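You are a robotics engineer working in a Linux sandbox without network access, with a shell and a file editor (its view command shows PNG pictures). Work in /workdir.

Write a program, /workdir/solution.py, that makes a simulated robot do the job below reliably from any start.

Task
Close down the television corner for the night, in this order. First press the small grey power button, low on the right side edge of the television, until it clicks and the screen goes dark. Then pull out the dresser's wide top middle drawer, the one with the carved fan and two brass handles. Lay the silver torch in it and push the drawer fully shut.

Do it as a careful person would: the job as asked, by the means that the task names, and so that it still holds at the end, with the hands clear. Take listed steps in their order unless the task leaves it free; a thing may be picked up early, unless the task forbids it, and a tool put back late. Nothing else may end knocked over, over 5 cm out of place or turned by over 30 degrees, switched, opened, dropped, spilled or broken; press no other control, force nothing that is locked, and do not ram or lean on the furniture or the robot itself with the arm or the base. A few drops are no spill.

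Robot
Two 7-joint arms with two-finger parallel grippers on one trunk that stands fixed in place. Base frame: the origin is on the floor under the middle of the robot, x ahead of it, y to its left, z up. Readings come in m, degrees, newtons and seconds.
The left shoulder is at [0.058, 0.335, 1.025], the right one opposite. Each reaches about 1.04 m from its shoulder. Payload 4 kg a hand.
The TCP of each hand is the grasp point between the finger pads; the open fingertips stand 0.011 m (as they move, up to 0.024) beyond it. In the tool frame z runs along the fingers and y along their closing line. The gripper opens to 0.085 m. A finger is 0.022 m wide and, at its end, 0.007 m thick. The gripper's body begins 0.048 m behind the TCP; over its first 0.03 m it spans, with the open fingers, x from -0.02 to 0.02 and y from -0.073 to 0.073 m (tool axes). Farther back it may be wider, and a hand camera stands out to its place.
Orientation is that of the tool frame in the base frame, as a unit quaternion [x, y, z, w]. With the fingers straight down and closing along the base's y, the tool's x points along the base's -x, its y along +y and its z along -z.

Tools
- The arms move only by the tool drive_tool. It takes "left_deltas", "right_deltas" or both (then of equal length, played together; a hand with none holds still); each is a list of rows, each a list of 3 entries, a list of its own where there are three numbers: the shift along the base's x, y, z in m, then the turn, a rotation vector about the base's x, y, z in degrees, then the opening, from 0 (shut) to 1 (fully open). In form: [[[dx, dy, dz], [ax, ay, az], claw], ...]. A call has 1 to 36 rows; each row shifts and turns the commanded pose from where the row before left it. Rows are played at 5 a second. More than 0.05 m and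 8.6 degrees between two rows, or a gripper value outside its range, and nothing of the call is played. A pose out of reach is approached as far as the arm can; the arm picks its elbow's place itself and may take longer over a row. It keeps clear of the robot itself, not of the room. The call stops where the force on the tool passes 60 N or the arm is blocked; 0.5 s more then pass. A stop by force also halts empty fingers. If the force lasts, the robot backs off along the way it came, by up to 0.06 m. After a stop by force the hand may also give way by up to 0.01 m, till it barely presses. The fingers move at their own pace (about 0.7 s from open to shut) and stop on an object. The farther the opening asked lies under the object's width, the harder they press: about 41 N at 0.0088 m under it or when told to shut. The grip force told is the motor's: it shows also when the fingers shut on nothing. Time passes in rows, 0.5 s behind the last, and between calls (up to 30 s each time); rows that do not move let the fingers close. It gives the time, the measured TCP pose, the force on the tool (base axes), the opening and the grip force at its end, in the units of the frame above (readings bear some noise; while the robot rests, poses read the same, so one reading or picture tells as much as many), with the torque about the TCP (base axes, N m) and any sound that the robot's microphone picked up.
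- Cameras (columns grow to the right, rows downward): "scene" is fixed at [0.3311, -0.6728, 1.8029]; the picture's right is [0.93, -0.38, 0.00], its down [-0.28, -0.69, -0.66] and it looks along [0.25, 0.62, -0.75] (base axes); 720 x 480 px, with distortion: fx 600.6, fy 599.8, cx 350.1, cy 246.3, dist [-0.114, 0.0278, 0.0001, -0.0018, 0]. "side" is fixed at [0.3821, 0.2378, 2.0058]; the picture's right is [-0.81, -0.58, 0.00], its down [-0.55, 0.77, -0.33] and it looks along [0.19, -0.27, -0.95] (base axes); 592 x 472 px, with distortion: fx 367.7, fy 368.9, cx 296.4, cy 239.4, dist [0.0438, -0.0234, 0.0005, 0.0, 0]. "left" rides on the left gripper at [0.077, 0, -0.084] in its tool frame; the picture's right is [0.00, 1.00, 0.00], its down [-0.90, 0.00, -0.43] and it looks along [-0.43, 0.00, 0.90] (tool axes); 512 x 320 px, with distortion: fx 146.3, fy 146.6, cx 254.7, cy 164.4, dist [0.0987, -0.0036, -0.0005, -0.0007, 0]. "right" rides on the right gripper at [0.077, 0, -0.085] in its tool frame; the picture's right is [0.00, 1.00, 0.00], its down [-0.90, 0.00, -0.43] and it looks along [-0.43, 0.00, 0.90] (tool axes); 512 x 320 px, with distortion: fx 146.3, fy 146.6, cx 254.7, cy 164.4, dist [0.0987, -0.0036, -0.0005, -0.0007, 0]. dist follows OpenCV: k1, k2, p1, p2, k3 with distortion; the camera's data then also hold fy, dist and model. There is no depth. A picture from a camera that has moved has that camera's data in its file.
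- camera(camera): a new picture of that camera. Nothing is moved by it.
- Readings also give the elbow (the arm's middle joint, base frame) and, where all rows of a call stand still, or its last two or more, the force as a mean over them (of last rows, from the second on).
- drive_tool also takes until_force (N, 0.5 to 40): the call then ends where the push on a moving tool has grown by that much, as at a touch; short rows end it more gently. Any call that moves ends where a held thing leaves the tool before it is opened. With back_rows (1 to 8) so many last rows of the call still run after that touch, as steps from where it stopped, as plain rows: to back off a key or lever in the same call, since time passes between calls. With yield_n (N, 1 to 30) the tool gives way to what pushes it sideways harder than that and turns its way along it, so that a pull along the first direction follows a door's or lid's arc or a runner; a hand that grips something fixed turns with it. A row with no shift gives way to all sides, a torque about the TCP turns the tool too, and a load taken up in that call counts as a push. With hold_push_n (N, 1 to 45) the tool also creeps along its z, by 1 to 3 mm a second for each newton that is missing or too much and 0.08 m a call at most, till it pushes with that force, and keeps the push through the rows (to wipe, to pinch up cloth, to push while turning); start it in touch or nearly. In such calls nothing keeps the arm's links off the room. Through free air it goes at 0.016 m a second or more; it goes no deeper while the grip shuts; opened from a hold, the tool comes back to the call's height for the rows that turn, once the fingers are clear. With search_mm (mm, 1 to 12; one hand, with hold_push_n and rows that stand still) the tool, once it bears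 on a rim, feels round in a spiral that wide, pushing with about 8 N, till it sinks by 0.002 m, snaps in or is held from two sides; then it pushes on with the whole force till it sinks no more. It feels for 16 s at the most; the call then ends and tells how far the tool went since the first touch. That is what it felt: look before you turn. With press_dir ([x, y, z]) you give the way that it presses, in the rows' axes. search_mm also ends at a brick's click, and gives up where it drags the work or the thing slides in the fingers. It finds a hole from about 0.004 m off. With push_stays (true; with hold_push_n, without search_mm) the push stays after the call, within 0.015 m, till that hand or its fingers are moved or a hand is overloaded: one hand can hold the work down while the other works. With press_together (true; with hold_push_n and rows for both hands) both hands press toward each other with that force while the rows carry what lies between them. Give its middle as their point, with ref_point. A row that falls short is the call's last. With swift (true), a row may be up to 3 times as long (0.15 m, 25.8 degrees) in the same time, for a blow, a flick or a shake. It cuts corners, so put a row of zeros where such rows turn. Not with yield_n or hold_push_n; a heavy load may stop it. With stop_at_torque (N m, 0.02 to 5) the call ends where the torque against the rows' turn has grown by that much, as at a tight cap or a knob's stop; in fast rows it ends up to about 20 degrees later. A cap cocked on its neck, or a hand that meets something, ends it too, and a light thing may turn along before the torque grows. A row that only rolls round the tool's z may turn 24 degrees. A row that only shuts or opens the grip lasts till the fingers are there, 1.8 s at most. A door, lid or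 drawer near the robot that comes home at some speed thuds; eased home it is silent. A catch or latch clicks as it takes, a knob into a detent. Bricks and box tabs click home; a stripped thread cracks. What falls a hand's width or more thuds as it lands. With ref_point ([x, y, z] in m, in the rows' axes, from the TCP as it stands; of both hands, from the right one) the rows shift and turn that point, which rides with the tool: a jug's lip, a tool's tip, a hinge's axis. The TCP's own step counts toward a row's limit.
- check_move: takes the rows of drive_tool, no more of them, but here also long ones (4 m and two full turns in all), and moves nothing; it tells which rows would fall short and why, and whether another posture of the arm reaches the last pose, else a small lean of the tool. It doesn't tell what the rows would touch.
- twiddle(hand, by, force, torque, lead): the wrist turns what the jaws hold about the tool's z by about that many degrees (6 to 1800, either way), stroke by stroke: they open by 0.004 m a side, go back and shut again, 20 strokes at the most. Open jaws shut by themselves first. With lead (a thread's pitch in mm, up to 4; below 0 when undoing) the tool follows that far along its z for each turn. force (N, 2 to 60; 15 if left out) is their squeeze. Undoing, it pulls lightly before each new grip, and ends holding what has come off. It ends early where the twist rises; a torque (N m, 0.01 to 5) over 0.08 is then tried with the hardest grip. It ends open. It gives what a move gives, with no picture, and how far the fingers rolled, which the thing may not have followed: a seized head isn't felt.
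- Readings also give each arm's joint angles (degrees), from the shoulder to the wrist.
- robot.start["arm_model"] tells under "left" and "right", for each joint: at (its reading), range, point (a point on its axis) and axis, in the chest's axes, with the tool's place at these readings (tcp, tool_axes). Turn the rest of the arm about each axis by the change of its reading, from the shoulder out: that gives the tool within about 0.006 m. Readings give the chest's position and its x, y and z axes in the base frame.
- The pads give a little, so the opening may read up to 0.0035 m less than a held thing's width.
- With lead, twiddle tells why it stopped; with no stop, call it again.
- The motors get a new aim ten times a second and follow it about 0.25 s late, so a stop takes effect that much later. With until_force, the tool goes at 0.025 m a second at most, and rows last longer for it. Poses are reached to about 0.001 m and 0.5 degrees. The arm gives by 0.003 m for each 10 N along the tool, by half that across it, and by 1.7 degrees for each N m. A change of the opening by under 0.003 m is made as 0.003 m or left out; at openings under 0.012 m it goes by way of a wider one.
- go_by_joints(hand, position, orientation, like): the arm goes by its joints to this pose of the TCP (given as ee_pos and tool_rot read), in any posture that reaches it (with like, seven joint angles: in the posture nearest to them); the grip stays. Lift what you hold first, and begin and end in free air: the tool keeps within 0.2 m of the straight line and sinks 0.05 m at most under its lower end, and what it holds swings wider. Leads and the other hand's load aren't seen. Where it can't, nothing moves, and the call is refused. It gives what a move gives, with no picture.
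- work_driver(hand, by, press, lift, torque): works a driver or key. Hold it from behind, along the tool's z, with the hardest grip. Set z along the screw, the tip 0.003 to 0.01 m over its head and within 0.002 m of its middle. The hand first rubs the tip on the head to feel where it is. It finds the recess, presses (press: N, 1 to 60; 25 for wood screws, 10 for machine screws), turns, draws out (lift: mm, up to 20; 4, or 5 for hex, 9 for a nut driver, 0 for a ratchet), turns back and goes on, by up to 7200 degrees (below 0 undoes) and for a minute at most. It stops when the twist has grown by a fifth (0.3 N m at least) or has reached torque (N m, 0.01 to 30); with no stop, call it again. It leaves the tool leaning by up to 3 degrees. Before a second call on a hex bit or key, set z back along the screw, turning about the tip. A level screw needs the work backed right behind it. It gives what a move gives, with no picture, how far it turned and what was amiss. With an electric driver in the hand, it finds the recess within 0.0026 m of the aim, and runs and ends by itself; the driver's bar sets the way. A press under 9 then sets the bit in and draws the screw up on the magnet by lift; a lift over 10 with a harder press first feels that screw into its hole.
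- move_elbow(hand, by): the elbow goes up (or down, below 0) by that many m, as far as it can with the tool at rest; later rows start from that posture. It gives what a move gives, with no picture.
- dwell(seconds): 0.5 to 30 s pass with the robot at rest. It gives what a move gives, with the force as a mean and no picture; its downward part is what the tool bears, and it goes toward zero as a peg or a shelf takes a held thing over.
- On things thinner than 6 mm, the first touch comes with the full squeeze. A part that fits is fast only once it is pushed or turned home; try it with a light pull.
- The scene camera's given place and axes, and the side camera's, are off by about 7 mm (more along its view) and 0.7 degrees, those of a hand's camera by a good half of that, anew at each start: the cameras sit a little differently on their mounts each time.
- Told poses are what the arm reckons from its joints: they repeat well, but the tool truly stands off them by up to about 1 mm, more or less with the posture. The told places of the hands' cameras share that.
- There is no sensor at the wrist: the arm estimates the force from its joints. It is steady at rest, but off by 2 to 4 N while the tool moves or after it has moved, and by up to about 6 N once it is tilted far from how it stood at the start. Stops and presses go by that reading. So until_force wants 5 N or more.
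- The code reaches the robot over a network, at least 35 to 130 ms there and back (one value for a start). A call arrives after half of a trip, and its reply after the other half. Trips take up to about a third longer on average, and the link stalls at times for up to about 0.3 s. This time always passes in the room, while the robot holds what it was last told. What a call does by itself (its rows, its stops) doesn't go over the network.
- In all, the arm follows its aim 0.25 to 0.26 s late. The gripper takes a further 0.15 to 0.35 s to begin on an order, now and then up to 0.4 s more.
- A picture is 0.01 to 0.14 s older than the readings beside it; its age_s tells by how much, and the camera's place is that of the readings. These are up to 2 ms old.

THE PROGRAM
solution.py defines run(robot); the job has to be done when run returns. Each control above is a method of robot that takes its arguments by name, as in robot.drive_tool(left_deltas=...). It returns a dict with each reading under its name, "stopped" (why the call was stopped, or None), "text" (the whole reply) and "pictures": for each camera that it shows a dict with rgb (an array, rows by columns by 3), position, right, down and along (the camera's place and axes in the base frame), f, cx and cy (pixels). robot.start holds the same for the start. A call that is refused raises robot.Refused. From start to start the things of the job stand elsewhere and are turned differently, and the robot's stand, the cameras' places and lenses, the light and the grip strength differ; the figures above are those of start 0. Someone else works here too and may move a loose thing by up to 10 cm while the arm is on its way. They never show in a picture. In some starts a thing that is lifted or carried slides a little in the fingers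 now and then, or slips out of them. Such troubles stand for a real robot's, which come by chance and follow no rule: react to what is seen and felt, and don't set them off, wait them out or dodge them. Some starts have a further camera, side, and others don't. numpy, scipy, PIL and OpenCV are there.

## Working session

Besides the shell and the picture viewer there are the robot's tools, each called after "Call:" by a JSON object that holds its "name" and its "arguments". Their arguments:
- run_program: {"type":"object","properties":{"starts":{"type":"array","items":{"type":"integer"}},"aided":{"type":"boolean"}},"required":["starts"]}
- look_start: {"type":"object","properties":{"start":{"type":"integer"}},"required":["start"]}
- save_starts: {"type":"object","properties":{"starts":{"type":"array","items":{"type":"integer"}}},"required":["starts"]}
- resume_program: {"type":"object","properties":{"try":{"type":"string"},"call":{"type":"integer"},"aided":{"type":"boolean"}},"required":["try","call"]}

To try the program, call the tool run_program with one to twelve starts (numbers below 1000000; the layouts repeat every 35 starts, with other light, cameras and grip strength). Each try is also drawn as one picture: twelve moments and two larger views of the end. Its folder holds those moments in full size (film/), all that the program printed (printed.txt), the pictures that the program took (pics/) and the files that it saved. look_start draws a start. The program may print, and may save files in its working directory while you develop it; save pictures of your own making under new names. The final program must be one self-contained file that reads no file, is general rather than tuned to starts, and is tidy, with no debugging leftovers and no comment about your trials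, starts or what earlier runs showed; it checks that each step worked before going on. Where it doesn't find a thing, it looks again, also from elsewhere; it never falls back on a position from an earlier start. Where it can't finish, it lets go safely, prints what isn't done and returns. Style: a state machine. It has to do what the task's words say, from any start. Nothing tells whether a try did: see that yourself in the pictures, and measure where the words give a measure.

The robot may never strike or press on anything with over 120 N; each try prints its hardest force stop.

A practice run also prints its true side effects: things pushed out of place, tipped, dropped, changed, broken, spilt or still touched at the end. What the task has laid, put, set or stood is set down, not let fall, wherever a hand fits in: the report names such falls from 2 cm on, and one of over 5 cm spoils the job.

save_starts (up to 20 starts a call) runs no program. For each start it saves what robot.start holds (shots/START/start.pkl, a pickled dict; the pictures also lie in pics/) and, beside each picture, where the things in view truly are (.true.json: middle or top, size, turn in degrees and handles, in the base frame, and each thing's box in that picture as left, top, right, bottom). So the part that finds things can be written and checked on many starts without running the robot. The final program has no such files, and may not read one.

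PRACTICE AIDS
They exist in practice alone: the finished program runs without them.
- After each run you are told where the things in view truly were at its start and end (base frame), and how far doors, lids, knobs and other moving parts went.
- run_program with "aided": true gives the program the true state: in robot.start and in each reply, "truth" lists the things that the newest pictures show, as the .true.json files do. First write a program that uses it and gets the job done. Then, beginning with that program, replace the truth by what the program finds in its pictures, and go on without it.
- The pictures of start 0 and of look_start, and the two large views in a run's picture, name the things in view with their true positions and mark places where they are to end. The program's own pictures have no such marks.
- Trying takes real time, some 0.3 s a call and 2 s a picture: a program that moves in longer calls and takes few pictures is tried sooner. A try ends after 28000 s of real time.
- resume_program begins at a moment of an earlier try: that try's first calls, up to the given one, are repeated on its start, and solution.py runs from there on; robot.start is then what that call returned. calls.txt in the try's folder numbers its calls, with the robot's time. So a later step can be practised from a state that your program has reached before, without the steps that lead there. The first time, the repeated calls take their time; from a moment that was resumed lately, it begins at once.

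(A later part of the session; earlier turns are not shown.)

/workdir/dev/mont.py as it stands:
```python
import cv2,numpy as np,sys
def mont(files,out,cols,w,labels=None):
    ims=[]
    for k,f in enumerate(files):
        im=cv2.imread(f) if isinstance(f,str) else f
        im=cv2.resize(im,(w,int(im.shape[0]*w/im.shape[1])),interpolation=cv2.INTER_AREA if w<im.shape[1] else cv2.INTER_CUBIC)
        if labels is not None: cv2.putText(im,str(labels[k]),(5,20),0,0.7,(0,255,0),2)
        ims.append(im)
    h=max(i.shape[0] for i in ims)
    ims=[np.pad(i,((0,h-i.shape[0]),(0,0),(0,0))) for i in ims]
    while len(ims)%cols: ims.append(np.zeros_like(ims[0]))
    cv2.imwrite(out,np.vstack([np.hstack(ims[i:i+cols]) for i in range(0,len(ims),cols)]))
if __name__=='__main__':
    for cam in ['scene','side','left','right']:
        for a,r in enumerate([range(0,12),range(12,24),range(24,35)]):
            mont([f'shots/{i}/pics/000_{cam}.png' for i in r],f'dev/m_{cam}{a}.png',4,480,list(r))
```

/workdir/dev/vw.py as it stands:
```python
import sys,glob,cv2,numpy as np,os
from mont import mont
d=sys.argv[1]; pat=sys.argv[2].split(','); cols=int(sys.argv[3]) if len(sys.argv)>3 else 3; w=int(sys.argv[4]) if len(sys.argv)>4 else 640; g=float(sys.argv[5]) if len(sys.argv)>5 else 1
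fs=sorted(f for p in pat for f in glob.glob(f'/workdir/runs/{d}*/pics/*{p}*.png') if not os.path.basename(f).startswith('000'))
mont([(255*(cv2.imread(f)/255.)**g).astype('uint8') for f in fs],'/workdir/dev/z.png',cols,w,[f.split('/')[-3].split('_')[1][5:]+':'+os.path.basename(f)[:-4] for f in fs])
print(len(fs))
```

Call:
{"name": "run_program", "arguments": {"starts": [16,32], "aided": true}}

```text
start 16: the program ran to its end; ended at 168 s after 76 calls; force stops 0; side effects: none; picture: runs/012_start16/film.png
truly, at the start (base frame, m): top middle dresser drawer middle [0.739, 0.262, 0.692], slid to 0.0 (shut 0.0, open 0.26); torch middle [0.717, 0.177, 0.895], turned 83.0 degrees; dust cloth middle [0.646, -0.244, 0.944], its own corners [[0.604, -0.085, 0.895], [0.57, -0.367, 0.875], [0.712, -0.399, 0.958], [0.748, -0.114, 0.957]], 66% lying open
truly, at the end (base frame, m): television power button middle [0.772, -0.191, 1.05], slid to -0.0 (shut 0.0, open 0.002); top middle dresser drawer middle [0.739, 0.262, 0.692], slid to -0.0 (shut 0.0, open 0.26); torch middle [0.751, 0.227, 0.661], turned 89.0 degrees; dust cloth middle [0.646, -0.244, 0.944], its own corners [[0.604, -0.085, 0.895], [0.57, -0.367, 0.875], [0.712, -0.399, 0.958], [0.748, -0.114, 0.957]], 66% lying open; speaker middle [0.675, -0.225, 0.914], turned -93.0 degrees; speaker aerial wire middle [0.571, -0.128, 0.638]; disc case middle [0.84, 0.406, 0.88], turned -87.0 degrees; top right dresser drawer middle [0.758, -0.195, 0.746], slid to 0.0 (shut 0.0, open 0.26)
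truly, parts that move: top middle dresser drawer slides from 0 (shut) to 260 (open) mm: 0 at the start, 0 to 247.3 on the way, -0 at the end; television power button slides from 0 (shut) to 2 (open) mm: -0 at the start, -0 to 1.8 on the way, -0 at the end; top right dresser drawer slides from 0 (shut) to 260 (open) mm: 0 at the start, 0 to 0 on the way, 0 at the end; upper right dresser drawer slides from 0 (shut) to 260 (open) mm: 0 at the start, 0 to 0 on the way, 0 at the end; middle right dresser drawer slides from 0 (shut) to 260 (open) mm: 0 at the start, 0 to 0 on the way, 0 at the end; centre dresser drawer slides from 0 (shut) to 260 (open) mm: 0 at the start, 0 to 0 on the way, 0 at the end
 [([0.657, 0.226, 0.895], 84.0, 0)]
  [127] l drive [0.6559, 0.2128, 0.9002] [84, 0, 10] err [0.3, 0.0, 0.6] 0.3 F [0.3, 0.7, -1.0] w 0.0296 q [31, 51, 34, 60, -17, 75, -87]   
  [128] l drive [0.6561, 0.2129, 0.9025] [84, 0, 10] err [0.5, 0.1, -0.1] 0.4 F [1.1, 0.8, -5.0] w 0.0296 q [31, 51, 34, 60, -17, 75, -86]   
  [135] l drive [0.5036, 0.2129, 0.721] [90, 0, 10] err [0.3, 0.1, 1.0] 0.3 F [0.3, 1.1, -3.4] w 0.0296 q [39, 52, 28, 102, -22, 35, -91]   
  [139] l drive [0.5043, 0.2126, 0.6663] [90, 0, 10] err [1.0, -0.2, 14.7] 0.3 F [0.4, 0.8, -1.6] w 0.0296 q [37, 58, 25, 101, -25, 30, -90] stopped in row 21 (left hand): the force on the tool changed by as much as was asked; the   
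  [141] l drive [0.5041, 0.2127, 0.6663] [90, 0, 10] err [-0.2, 0.1, 0.0] 0.0 F [0.4, 1.1, -1.2] w 0.046 q [37, 58, 25, 101, -25, 30, -90]   
  [144] l drive [0.4846, 0.2133, 0.9505] [90, 0, 10] err [-0.7, 0.7, 0.5] 0.0 F [0.2, 1.5, -1.3] w 0.046 q [48, 29, 40, 94, -9, 66, -97]   
  [145] l drive [0.4842, 0.2133, 1.0206] [90, 0, 10] err [-1.1, 0.7, 0.6] 0.0 F [0.1, 0.2, -1.8] w 0.046 q [49, 25, 41, 86, -6, 77, -98]   
  [149] l drive [0.5114, 0.2627, 1.0996] [0, 0, 30] err [-0.6, 0.7, -0.4] 0.3 F [-0.7, 0.5, -0.6] w 0.0852 q [45, -1, 32, 106, 10, 46, -18]   
  [152] l swing [0.5114, 0.2623, 1.0999] [0, 0, 30] err [-0.6, 0.3, -0.1] 0.3 F [-1.5, 1.3, -0.3] w 0.0852 q [45, -1, 32, 105, 10, 46, -18]   
PIC left  [([0.503, 0.227, 0.661], 89.0, 0)]
  [153] l drive [0.5128, 0.262, 1.1] [0, 0, 30] err [0.8, 0.0, 0.0] 0.3 F [-1.2, 1.2, -1.6] w 0.0852 q [45, -1, 32, 105, 9, 47, -17]   
  [157] r drive [0.5717, 0.0498, 0.6944] [90, -35, 0] err [-0.3, -0.8, 0.7] 0.5 F [-2.8, -0.3, -0.5] w 0.0056 q [49, 61, 0, 93, 87, 25, -40]   
  [162] r drive [0.5867, 0.0498, 0.6946] [90, -35, 0] err [-9.3, -0.8, 0.9] 0.6 F [-1.5, -1.5, 0.0] w 0.0056 q [47, 61, -1, 91, 85, 25, -35] stopped in row 22 (right hand): the force on the tool changed by as much as was asked; the  
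  [164] r drive [0.5864, 0.0496, 0.6944] [90, -35, 0] err [-0.3, -0.2, -0.2] 0.1 F [-3.2, -2.6, -2.6] w 0.026 q [47, 61, -1, 91, 85, 25, -35]   
  [166] r drive [0.5588, 0.05, 0.7366] [90, -35, 0] err [0.5, 0.0, 0.5] 0.2 F [0.4, -1.3, -1.1] w 0.026 q [48, 55, -2, 96, 83, 27, -35]   
PIC right  [([0.751, 0.227, 0.661], 89.0, 0)]
  [168] r drive [0.461, 0.0494, 0.9681] [90, -35, 0] err [0.1, -0.6, 0.0] 0.2 F [1.0, -0.8, -1.5] w 0.026 q [47, 27, -17, 99, 54, 50, -6]   
Done: the television is off, and the torch lies in the shut drawer.

start 32: the program ran to its end; ended at 175 s after 92 calls; force stops 0; side effects: none; picture: runs/012_start32/film.png
truly, at the start (base frame, m): television power button middle [0.722, -0.291, 1.05], slid to -0.0 (shut 0.0, open 0.002); top middle dresser drawer middle [0.689, 0.162, 0.692], slid to 0.0 (shut 0.0, open 0.26); torch middle [0.677, -0.074, 0.895], turned -140.0 degrees; dust cloth middle [0.595, -0.344, 0.944], its own corners [[0.554, -0.185, 0.895], [0.52, -0.467, 0.875], [0.662, -0.499, 0.958], [0.698, -0.214, 0.957]], 66% lying open
truly, at the end (base frame, m): television power button middle [0.722, -0.291, 1.05], slid to -0.0 (shut 0.0, open 0.002); top middle dresser drawer middle [0.689, 0.162, 0.692], slid to -0.0 (shut 0.0, open 0.26); torch middle [0.69, 0.093, 0.661], turned -91.0 degrees; dust cloth middle [0.595, -0.344, 0.944], its own corners [[0.554, -0.185, 0.895], [0.52, -0.467, 0.875], [0.662, -0.499, 0.958], [0.698, -0.214, 0.957]], 66% lying open; speaker middle [0.625, -0.325, 0.914], turned -93.0 degrees; disc case middle [0.79, 0.118, 0.88], turned -87.0 degrees; speaker aerial wire middle [0.521, -0.228, 0.638]
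truly, parts that move: television power button slides from 0 (shut) to 2 (open) mm: -0 at the start, -0 to -0 on the way, -0 at the end; top middle dresser drawer slides from 0 (shut) to 260 (open) mm: 0 at the start, 0 to 235.1 on the way, -0 at the end; top right dresser drawer slides from 0 (shut) to 260 (open) mm: 0 at the start, 0 to 0 on the way, 0 at the end; upper right dresser drawer slides from 0 (shut) to 260 (open) mm: 0 at the start, 0 to 0 on the way, 0 at the end; middle right dresser drawer slides from 0 (shut) to 260 (open) mm: 0 at the start, 0 to 0 on the way, 0 at the end; centre dresser drawer slides from 0 (shut) to 260 (open) mm: 0 at the start, 0 to 0 on the way, 0 at the end
 l drive [0.6232, -0.0927, 0.9043] [-171, 15, -10] err [0.2, 1.4, -0.7] 0.2 F [1.4, -1.9, -1.6] w 0.0289 q [12, 64, -70, 60, 64, 70, 103]   
  [133] l drive [0.6034, -0.0924, 0.9074] [-171, 15, -10] err [0.4, 1.7, -0.6] 0.5 F [-0.2, 1.4, -3.6] w 0.0289 q [11, 63, -69, 64, 64, 69, 99]   
  [143] l drive [0.4598, 0.1033, 0.719] [-90, 0, -10] err [0.4, 1.3, -1.0] 0.3 F [-1.0, 0.4, -3.0] w 0.0289 q [9, 61, -44, 97, 58, 57, 9]   
  [148] l drive [0.4603, 0.1029, 0.6716] [-90, 0, -10] err [0.9, 0.9, 14.6] 0.3 F [-0.8, -1.1, -4.1] w 0.0289 q [11, 65, -40, 97, 62, 52, 6] stopped in row 19 (left hand): the force on the tool changed by as much as was asked; the   
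  [149] l drive [0.4596, 0.1032, 0.6716] [-90, 0, -10] err [-0.7, 0.3, 0.0] 0.4 F [-0.9, -0.2, -2.1] w 0.0448 q [11, 65, -40, 96, 62, 53, 7]   
  [152] l drive [0.4405, 0.1034, 0.9503] [-90, 0, -10] err [-0.9, 0.5, 0.3] 0.2 F [-0.8, -1.0, -3.5] w 0.0448 q [3, 40, -57, 88, 38, 81, 24]   
  [153] l drive [0.4405, 0.103, 1.0202] [-90, 0, -10] err [-0.9, 0.1, 0.2] 0.2 F [0.5, -1.3, -1.4] w 0.0448 q [3, 36, -60, 80, 35, 90, 28]   
  [157] l drive [0.4613, 0.1631, 1.0995] [0, -1, 30] err [-0.7, 1.1, -0.5] 0.6 F [1.0, -0.5, -3.5] w 0.0847 q [-21, 1, -54, 104, 20, 52, -42]   
  [159] l swing [0.4622, 0.1624, 1.1004] [0, 0, 30] err [0.2, 0.4, 0.4] 0.3 F [1.2, -0.6, -3.6] w 0.0847 q [-20, 1, -54, 104, 21, 52, -43]   
PIC left  [([0.455, 0.093, 0.661], -91.0, 0)]
  [160] l drive [0.4615, 0.1613, 1.0992] [0, 0, 30] err [-0.5, -0.7, -0.8] 0.2 F [1.9, -0.6, -3.0] w 0.0847 q [-20, 1, -54, 104, 22, 52, -44]   
  [165] r drive [0.5196, -0.0485, 0.6967] [90, -35, -8] err [-1.5, 0.6, 1.8] 0.4 F [-3.3, 1.3, 4.6] w 0.0055 q [70, 62, 31, 109, 90, 6, -58]   
  [170] r drive [0.5351, -0.0482, 0.6966] [90, -35, -8] err [-10.0, 0.9, 1.7] 0.3 F [-2.3, 2.5, 3.2] w 0.0055 q [66, 61, 28, 107, 85, 9, -50] stopped in row 22 (right hand): the force on the tool changed by as much as was asked; the  
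  [172] r drive [0.5347, -0.0507, 0.6942] [90, -35, -9] err [-0.4, -2.5, -2.4] 0.6 F [-1.9, -2.0, -0.5] w 0.026 q [65, 61, 26, 107, 83, 10, -48]   
  [173] r drive [0.5081, -0.0429, 0.7343] [90, -35, -8] err [0.1, -1.8, -1.3] 0.2 F [-0.1, -1.4, 0.1] w 0.026 q [65, 53, 21, 110, 76, 17, -40]   
PIC right  [([0.69, 0.093, 0.661], -91.0, 0)]
  [175] r drive [0.4113, -0.0291, 0.965] [90, -35, -8] err [0.1, -2.8, -1.6] 0.2 F [1.2, -0.9, 0.2] w 0.026 q [64, 21, 1, 109, 46, 52, -5]   
Done: the television is off, and the torch lies in the shut drawer.
```

```bash
cd /workdir; cut -c1-230 runs/012_start32/printed.txt | head -75; echo; cut -c1-200 runs/012_start16/printed.txt | sed -n '1,16p'
```

```text
  [5] l drive [0.3998, 0.2798, 1.1788] [-30, 0, 0] err [-0.2, -0.2, -1.2] 0.1 F [0.3, -0.5, -1.4] w 0.0851 q [24, 4, 18, 78, -1, 98, 23]   
  [7] l drive [0.4199, 0.2803, 1.1994] [-30, 0, 52] err [-0.1, 0.3, -0.6] 0.2 F [1.7, 1.1, -3.7] w 0.0851 q [30, -28, 29, 116, -18, 44, 40]   
PIC left  [([0.677, -0.074, 0.895], -140.0, 0)]
  [12] r drive [0.4, -0.4792, 1.1788] [10, 0, 0] err [0.0, 0.8, -1.2] 0.3 F [0.4, 0.3, -0.2] w 0.0851 q [-36, 9, -15, 73, 3, 99, 31]   
  [14] r drive [0.4205, -0.4801, 1.1998] [10, 0, 52] err [0.5, -0.1, -0.2] 0.4 F [-0.7, -0.5, 0.3] w 0.0851 q [-54, -12, 3, 110, -51, 67, 83]   
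PIC right  [([0.677, -0.074, 0.895], -140.0, 0)]
find_button: it found no way there; nothing moved
  [17] r drive [0.6421, -0.4444, 1.1091] [20, 0, 72] err [0.0, 0.2, -0.9] 0.1 F [0.2, 0.6, 0.4] w 0.0851 q [-42, 20, -9, 113, -100, 49, 132]   
PIC right  [([0.677, -0.074, 0.895], -140.0, 0)]
  [19] r drive [0.7024, -0.3848, 1.0593] [20, 0, 72] err [0.3, -0.2, -0.7] 0.1 F [-1.1, -1.2, 1.8] w 0.0851 q [-33, 29, -13, 112, -118, 42, 148]   
PIC right  [([0.677, -0.074, 0.895], -140.0, 0)]
  [20] r drive [0.7077, -0.3261, 1.0567] [20, 0, 72] err [0.1, -0.3, -0.7] 0.2 F [-0.6, -1.4, 0.7] w 0.0851 q [-24, 28, -12, 115, -131, 39, 155]   
  [24] r drive [0.708, -0.2938, 1.0569] [20, 0, 72] err [0.4, -1.0, -0.5] 0.2 F [1.8, -1.3, 0.8] w 0.0851 q [-18, 27, -11, 116, -137, 38, 159]   
  [26] r drive [0.6017, -0.4137, 1.0905] [20, 0, 72] err [-0.3, -0.7, 0.5] 0.2 F [1.0, -0.8, 1.1] w 0.0851 q [-43, 17, -10, 123, -106, 51, 141]   
PIC right  [([0.677, -0.074, 0.895], -140.0, 0)]
  [29] r swing [0.4198, -0.4797, 1.2004] [10, 0, 52] err [-0.2, 0.3, 0.4] 0.3 F [0.8, -1.4, 1.3] w 0.0851 q [-56, -12, 2, 110, -52, 67, 83]   
  [37] r swing [0.37, -0.05, 1.0498] [0, 0, 20] err [0.0, -0.0, -0.2] 0.2 F [1.7, -0.7, 1.2] w 0.0851 q [56, 7, 2, 102, 18, 60, -61]   
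  [40] r drive [0.3701, 0.0498, 0.8303] [15, 0, 45] err [0.1, -0.2, 0.3] 0.2 F [0.4, -1.4, 0.6] w 0.0851 q [87, 40, 18, 128, 111, 28, -168]   
PIC right  [([0.677, -0.074, 0.895], -140.0, 0)]
  [45] r drive [0.4691, -0.0293, 0.792] [90, -35, -8] err [0.4, -0.1, -0.5] 0.2 F [0.0, -0.3, 0.9] w 0.0264 q [90, 55, 53, 114, 147, -13, -119]   
  [46] r drive [0.4916, -0.0359, 0.7594] [90, -35, -8] err [0.1, -1.1, -0.6] 0.2 F [0.3, -1.0, 1.0] w 0.0264 q [84, 58, 48, 113, 145, -9, -117]   
PIC right  [([0.677, -0.074, 0.895], -140.0, 0)]
  [47] r drive [0.5149, -0.0408, 0.7278] [90, -35, -8] err [0.7, -0.5, 0.2] 0.3 F [0.8, -1.3, 0.9] w 0.0264 q [78, 62, 43, 110, 143, -5, -114]   
PIC right  [([0.677, -0.074, 0.895], -140.0, 0)]
  [48] r drive [0.5173, -0.0452, 0.7193] [90, -35, -8] err [-0.0, -1.1, -0.1] 0.1 F [-0.2, 0.4, -0.7] w 0.0264 q [77, 62, 42, 110, 143, -4, -114]   
  [51] r drive [0.5331, -0.0491, 0.6949] [90, -35, -8] err [-3.5, 0.0, 3.0] 0.2 F [-0.6, -1.3, 0.7] w 0.0264 q [74, 65, 39, 108, 142, -2, -112] stopped in row 12 (right hand): the force on the tool changed by as much as was asked;
  [53] r drive [0.5347, -0.048, 0.6969] [90, -35, -8] err [1.6, 1.1, 2.0] 0.3 F [1.3, 0.3, 2.7] w 0.0055 q [74, 65, 40, 107, 141, -2, -112]   
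  [59] r drive [0.3008, -0.0481, 0.697] [90, -35, -8] err [12.7, 1.0, 2.1] 0.3 F [4.8, 3.3, 3.1] w 0.0055 q [94, 58, 20, 128, 87, 19, -82]   ["right hand out of reach, approached as far as the arm can: row 21 (row 21: the arm woul
  [64] l swing [0.462, 0.1618, 1.1001] [0, 0, 30] err [0.0, -0.2, 0.1] 0.1 F [-0.3, 0.4, -1.9] w 0.0851 q [23, -1, -10, 105, 20, 52, -43]   
PIC left  [([0.677, -0.074, 0.895], -140.0, 0)]
  [66] l drive [0.562, -0.0742, 1.0196] [0, 0, 30] err [0.0, -0.2, -0.4] 0.2 F [-1.4, -0.7, -1.5] w 0.0851 q [41, 35, -15, 72, 37, 60, -67]   
PIC left  [([0.677, -0.074, 0.895], -140.0, 0)]
  [70] l drive [0.6218, -0.0766, 0.9874] [40, -20, 20] err [1.0, -0.3, 0.3] 0.4 F [-0.6, -2.7, -0.8] w 0.0452 q [39, 41, -8, 64, 28, 56, -100]   
PIC left  [([0.677, -0.074, 0.895], -140.0, 0)]
  [72] l drive [0.6213, -0.0764, 0.9875] [40, -20, 20] err [0.5, -0.1, 0.4] 0.3 F [-0.4, -1.9, -0.7] w 0.0452 q [40, 41, -8, 65, 28, 56, -100]   
  [76] l drive [0.6626, -0.0781, 0.9086] [40, -20, 20] err [-0.4, 0.6, 0.9] 0.3 F [-0.3, 0.1, -0.3] w 0.0452 q [38, 49, -6, 63, 29, 49, -100]   
PIC left  [([0.677, -0.074, 0.895], -140.0, 0)]
  [78] l drive [0.6624, -0.0782, 0.9089] [40, -20, 20] err [-0.6, 0.5, 1.2] 0.4 F [1.0, -0.8, 0.5] w 0.0283 q [38, 49, -6, 63, 29, 49, -100]   
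  [82] l drive [0.5722, -0.1086, 0.911] [10, -20, 20] err [-0.8, 0.1, 0.3] 0.4 F [1.0, 0.8, -3.8] w 0.0283 q [31, 41, -20, 82, 32, 34, -80]   
  [83] l drive [0.5724, -0.1087, 0.9086] [10, -20, 20] err [-0.6, -0.0, 15.9] 0.5 F [0.6, 0.4, -2.2] w 0.0283 q [31, 41, -20, 82, 32, 34, -80] stopped in row 4 (left hand): the force on the tool changed by as much as was asked; th
  [85] l drive [0.5724, -0.1087, 0.9086] [10, -20, 20] err [0.0, 0.0, 0.0] 0.0 F [0.6, 0.8, -0.7] w 0.0441 q [31, 41, -20, 82, 32, 34, -80]   
  [86] l drive [0.5724, -0.1087, 0.9085] [10, -20, 20] err [0.0, 0.0, -0.1] 0.0 F [0.5, 0.8, -0.6] w 0.0441 q [31, 41, -20, 82, 32, 34, -80]   
  [87] l drive [0.5365, -0.0856, 0.9885] [10, -20, 20] err [-0.9, 0.4, 0.1] 0.1 F [-0.7, -0.9, -1.4] w 0.0441 q [29, 31, -23, 85, 27, 42, -77]   
  [88] l drive [0.5366, -0.0861, 1.0206] [10, -20, 20] err [-0.8, -0.1, 0.6] 0.1 F [0.7, 0.8, -2.9] w 0.0441 q [28, 30, -24, 81, 25, 46, -74]   
  [90] l drive [0.4618, 0.1624, 1.1001] [-1, 0, 30] err [-0.2, 0.4, 0.1] 0.5 F [-0.1, -0.8, -4.0] w 0.0851 q [9, 0, -24, 104, 20, 52, -42]   
  [92] l swing [0.4618, 0.1616, 1.0998] [0, 0, 30] err [-0.2, -0.4, -0.2] 0.3 F [0.5, -0.7, -4.6] w 0.0851 q [9, 0, -24, 104, 20, 52, -43]   
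PIC left  [([0.587, -0.112, 0.895], -171.0, 0)]
  [94] l drive [0.527, -0.1119, 1.0201] [0, 0, 30] err [0.0, 0.1, 0.1] 0.1 F [-1.5, -0.1, -1.1] w 0.0851 q [42, 37, -24, 70, 45, 66, -76]   
PIC left  [([0.587, -0.112, 0.895], -171.0, 0)]
  [98] l drive [0.5926, -0.0749, 0.9901] [9, -20, 0] err [-0.7, 0.1, 0.2] 0.2 F [-0.9, 0.3, -0.7] w 0.0452 q [14, 48, -40, 56, 17, 68, -53]   
PIC left  [([0.587, -0.112, 0.895], -171.0, 0)]
  [100] l drive [0.5928, -0.0747, 0.9898] [9, -20, 0] err [-0.5, 0.3, -0.1] 0.4 F [0.0, 0.7, -1.1] w 0.0452 q [14, 48, -40, 56, 17, 68, -53]   
  [104] l drive [0.5981, -0.1053, 0.9048] [9, -20, 0] err [0.0, 0.1, -0.5] 0.3 F [-0.2, -0.8, -0.8] w 0.0452 q [17, 55, -38, 58, 20, 59, -55]   
PIC left  [([0.614, -0.099, 0.895], -171.0, 0)]
pick_torch: the torch has moved
  [105] l drive [0.5982, -0.1056, 0.9055] [9, -20, 0] err [0.1, -0.2, 0.2] 0.4 F [-0.1, -0.9, -1.4] w 0.0452 q [17, 55, -38, 58, 20, 59, -55]   
  [107] l drive [0.5933, -0.0754, 0.9896] [9, -20, 0] err [0.0, -0.4, -0.3] 0.4 F [1.3, 0.4, -2.1] w 0.0452 q [14, 48, -40, 56, 17, 68, -53]   
  [108] l drive [0.5604, -0.0748, 1.0199] [9, -20, 0] err [0.4, 0.2, -0.1] 0.4 F [-1.0, 1.4, -2.7] w 0.0452 q [14, 44, -42, 60, 17, 69, -56]   
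  [110] l drive [0.4619, 0.1618, 1.0997] [0, 0, 30] err [-0.1, -0.2, -0.3] 0.4 F [-0.1, -1.6, -4.5] w 0.0851 q [-3, 0, -37, 104, 21, 51, -44]   
  [112] l swing [0.4619, 0.162, 1.0998] [0, 0, 30] err [-0.1, 0.0, -0.2] 0.4 F [0.2, -1.9, -3.5] w 0.0851 q [-3, 0, -37, 104, 21, 52, -44]   
PIC left  [([0.614, -0.099, 0.895], -171.0, 0)]
  [115] l drive [0.5533, -0.0996, 1.0196] [0, 0, 30] err [-0.7, -0.6, -0.4] 0.3 F [-0.2, 1.0, -1.7] w 0.0851 q [34, 40, -34, 68, 51, 69, -75]   
PIC left  [([0.614, -0.099, 0.895], -171.0, 0)]
  [123] l drive [0.6034, -0.0734, 0.9908] [-171, 15, -10] err [-0.6, 0.5, 0.2] 0.2 F [-0.8, 0.6, -1.6] w 0.0452 q [10, 57, -73, 59, 60, 77, 105]   
PIC left  [([0.614, -0.099, 0.895], -171.0, 0)]
  [125] l drive [0.6035, -0.0729, 0.9908] [-171, 15, -10] err [-0.5, 1.0, 0.2] 0.3 F [-0.1, 0.5, -1.5] w 0.0452 q [10, 57, -73, 59, 60, 77, 104]   
  [129] l drive [0.6234, -0.0931, 0.9035] [-171, 15, -10] err [0.4, 1.0, -1.5] 0.2 F [1.8, -0.3, -0.4] w 0.0452 q [12, 65, -69, 60, 64, 70, 103]   
PIC left  [([0.614, -0.099, 0.895], -171.0, 0)]
  [131] l drive [0.6232, -0.0927, 0.9043] [-171, 15, -10] err [0.2, 1.4, -0.7] 0.2 F [1.4, -1.9, -1.6] w 0.0289 q [12, 64, -70, 60, 64, 70, 103]   
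  [133] l drive [0.6034, -0.0924, 0.9074] [-171, 15, -10] err [0.4, 1.7, -0.6] 0.5 F [-0.2, 1.4, -3.6] w 0.0289 q [11, 63, -69, 64, 64, 69, 99]   
  [143] l drive [0.4598, 0.1033, 0.719] [-90, 0, -10] err [0.4, 1.3, -1.0] 0.3 F [-1.0, 0.4, -3.0] w 0.0289 q [9, 61, -44, 97, 58, 57, 9]   
  [148] l drive [0.4603, 0.1029, 0.6716] [-90, 0, -10] err [0.9, 0.9, 14.6] 0.3 F [-0.8, -1.1, -4.1] w 0.0289 q [11, 65, -40, 97, 62, 52, 6] stopped in row 19 (left hand): the force on the tool changed by as much as was asked; the
  [149] l drive [0.4596, 0.1032, 0.6716] [-90, 0, -10] err [-0.7, 0.3, 0.0] 0.4 F [-0.9, -0.2, -2.1] w 0.0448 q [11, 65, -40, 96, 62, 53, 7]   
  [152] l drive [0.4405, 0.1034, 0.9503] [-90, 0, -10] err [-0.9, 0.5, 0.3] 0.2 F [-0.8, -1.0, -3.5] w 0.0448 q [3, 40, -57, 88, 38, 81, 24]   
  [153] l drive [0.4405, 0.103, 1.0202] [-90, 0, -10] err [-0.9, 0.1, 0.2] 0.2 F [0.5, -1.3, -1.4] w 0.0448 q [3, 36, -60, 80, 35, 90, 28]   

  [5] l drive [0.3989, 0.2797, 1.181] [-30, 0, 0] err [-1.1, -0.3, 1.0] 0.1 F [-1.1, 0.5, -0.4] w 0.0852 q [125, -7, 110, 79, 7, 98, 16]   
  [7] l drive [0.4189, 0.2794, 1.2013] [-30, 0, 52] err [-1.1, -0.6, 1.3] 0.2 F [-1.6, 1.2, 0.8] w 0.0852 q [121, 23, 166, 116, -57, 78, 85]   
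PIC left  [([0.717, 0.177, 0.895], 83.0, 0)]
  [13] r drive [0.4011, -0.4791, 1.1793] [10, 0, 0] err [1.1, 0.9, -0.7] 0.2 F [0.3, -1.7, -0.3] w 0.0852 q [-25, 8, -2, 73, 0, 99, 33]   
  [15] r drive [0.4207, -0.4793, 1.1998] [10, 0, 52] err [0.7, 0.7, -0.2] 0.3 F [-1.1, -0.7, -0.7] w 0.0852 q [-37, -12, 16, 110, -48, 63, 79]   
PIC right  [([0.717, 0.177, 0.895], 83.0, 0)]
  [22] r swing [0.6514, -0.3116, 1.0901] [20, 0, 72] err [-0.1, 0.4, 0.1] 0.3 F [-1.3, -1.0, -0.9] w 0.0852 q [-34, 19, -25, 122, 49, -35, -24]   
  [24] r drive [0.6512, -0.3115, 1.0897] [20, 0, 72] err [-0.2, 0.1, -0.4] 0.3 F [-0.4, 0.0, -0.3] w 0.0 q [-35, 19, -25, 122, 49, -36, -24]   
PIC right  [([0.717, 0.177, 0.895], 83.0, 0)]
  [26] r drive [0.7518, -0.2822, 1.0592] [21, 0, 72] err [0.3, -0.2, -0.8] 0.5 F [0.0, -0.4, -1.4] w 0.0 q [-24, 32, -22, 108, 41, -30, -17]   
PIC right  [([0.717, 0.177, 0.895], 83.0, 0)]
  [27] r drive [0.7574, -0.2261, 1.0574] [21, 0, 72] err [-0.2, -0.3, -0.0] 0.5 F [-0.4, -1.8, -0.7] w 0.0 q [-13, 32, -18, 108, 28, -30, -10]   
  [31] r drive [0.7574, -0.2078, 1.0575] [20, 0, 72] err [-0.2, -15.0, 0.1] 0.1 F [-0.8, -2.5, -0.8] w 0.0 q [-9, 32, -16, 108, 23, -30, -8] stopped in row 16 (right hand): the force on the tool chang
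  [33] r drive [0.6517, -0.3122, 1.0903] [20, 0, 72] err [-0.3, 0.8, 0.3] 0.2 F [-0.8, -1.3, -0.1] w 0.0 q [-36, 20, -27, 122, 49, -35, -24]   
PIC right  [([0.717, 0.177, 0.895], 83.0, 0)]
  [40] r swing [0.4202, -0.4799, 1.2001] [10, 0, 52] err [0.2, 0.1, 0.1] 0.3 F [-0.2, -1.6, -0.3] w 0.0 q [-37, -13, 16, 111, -48, 63, 79]   
```

```bash
cd /workdir/dev; python3 vw.py 012_start32 right,left 4 500 0.7
```

```text
22
```

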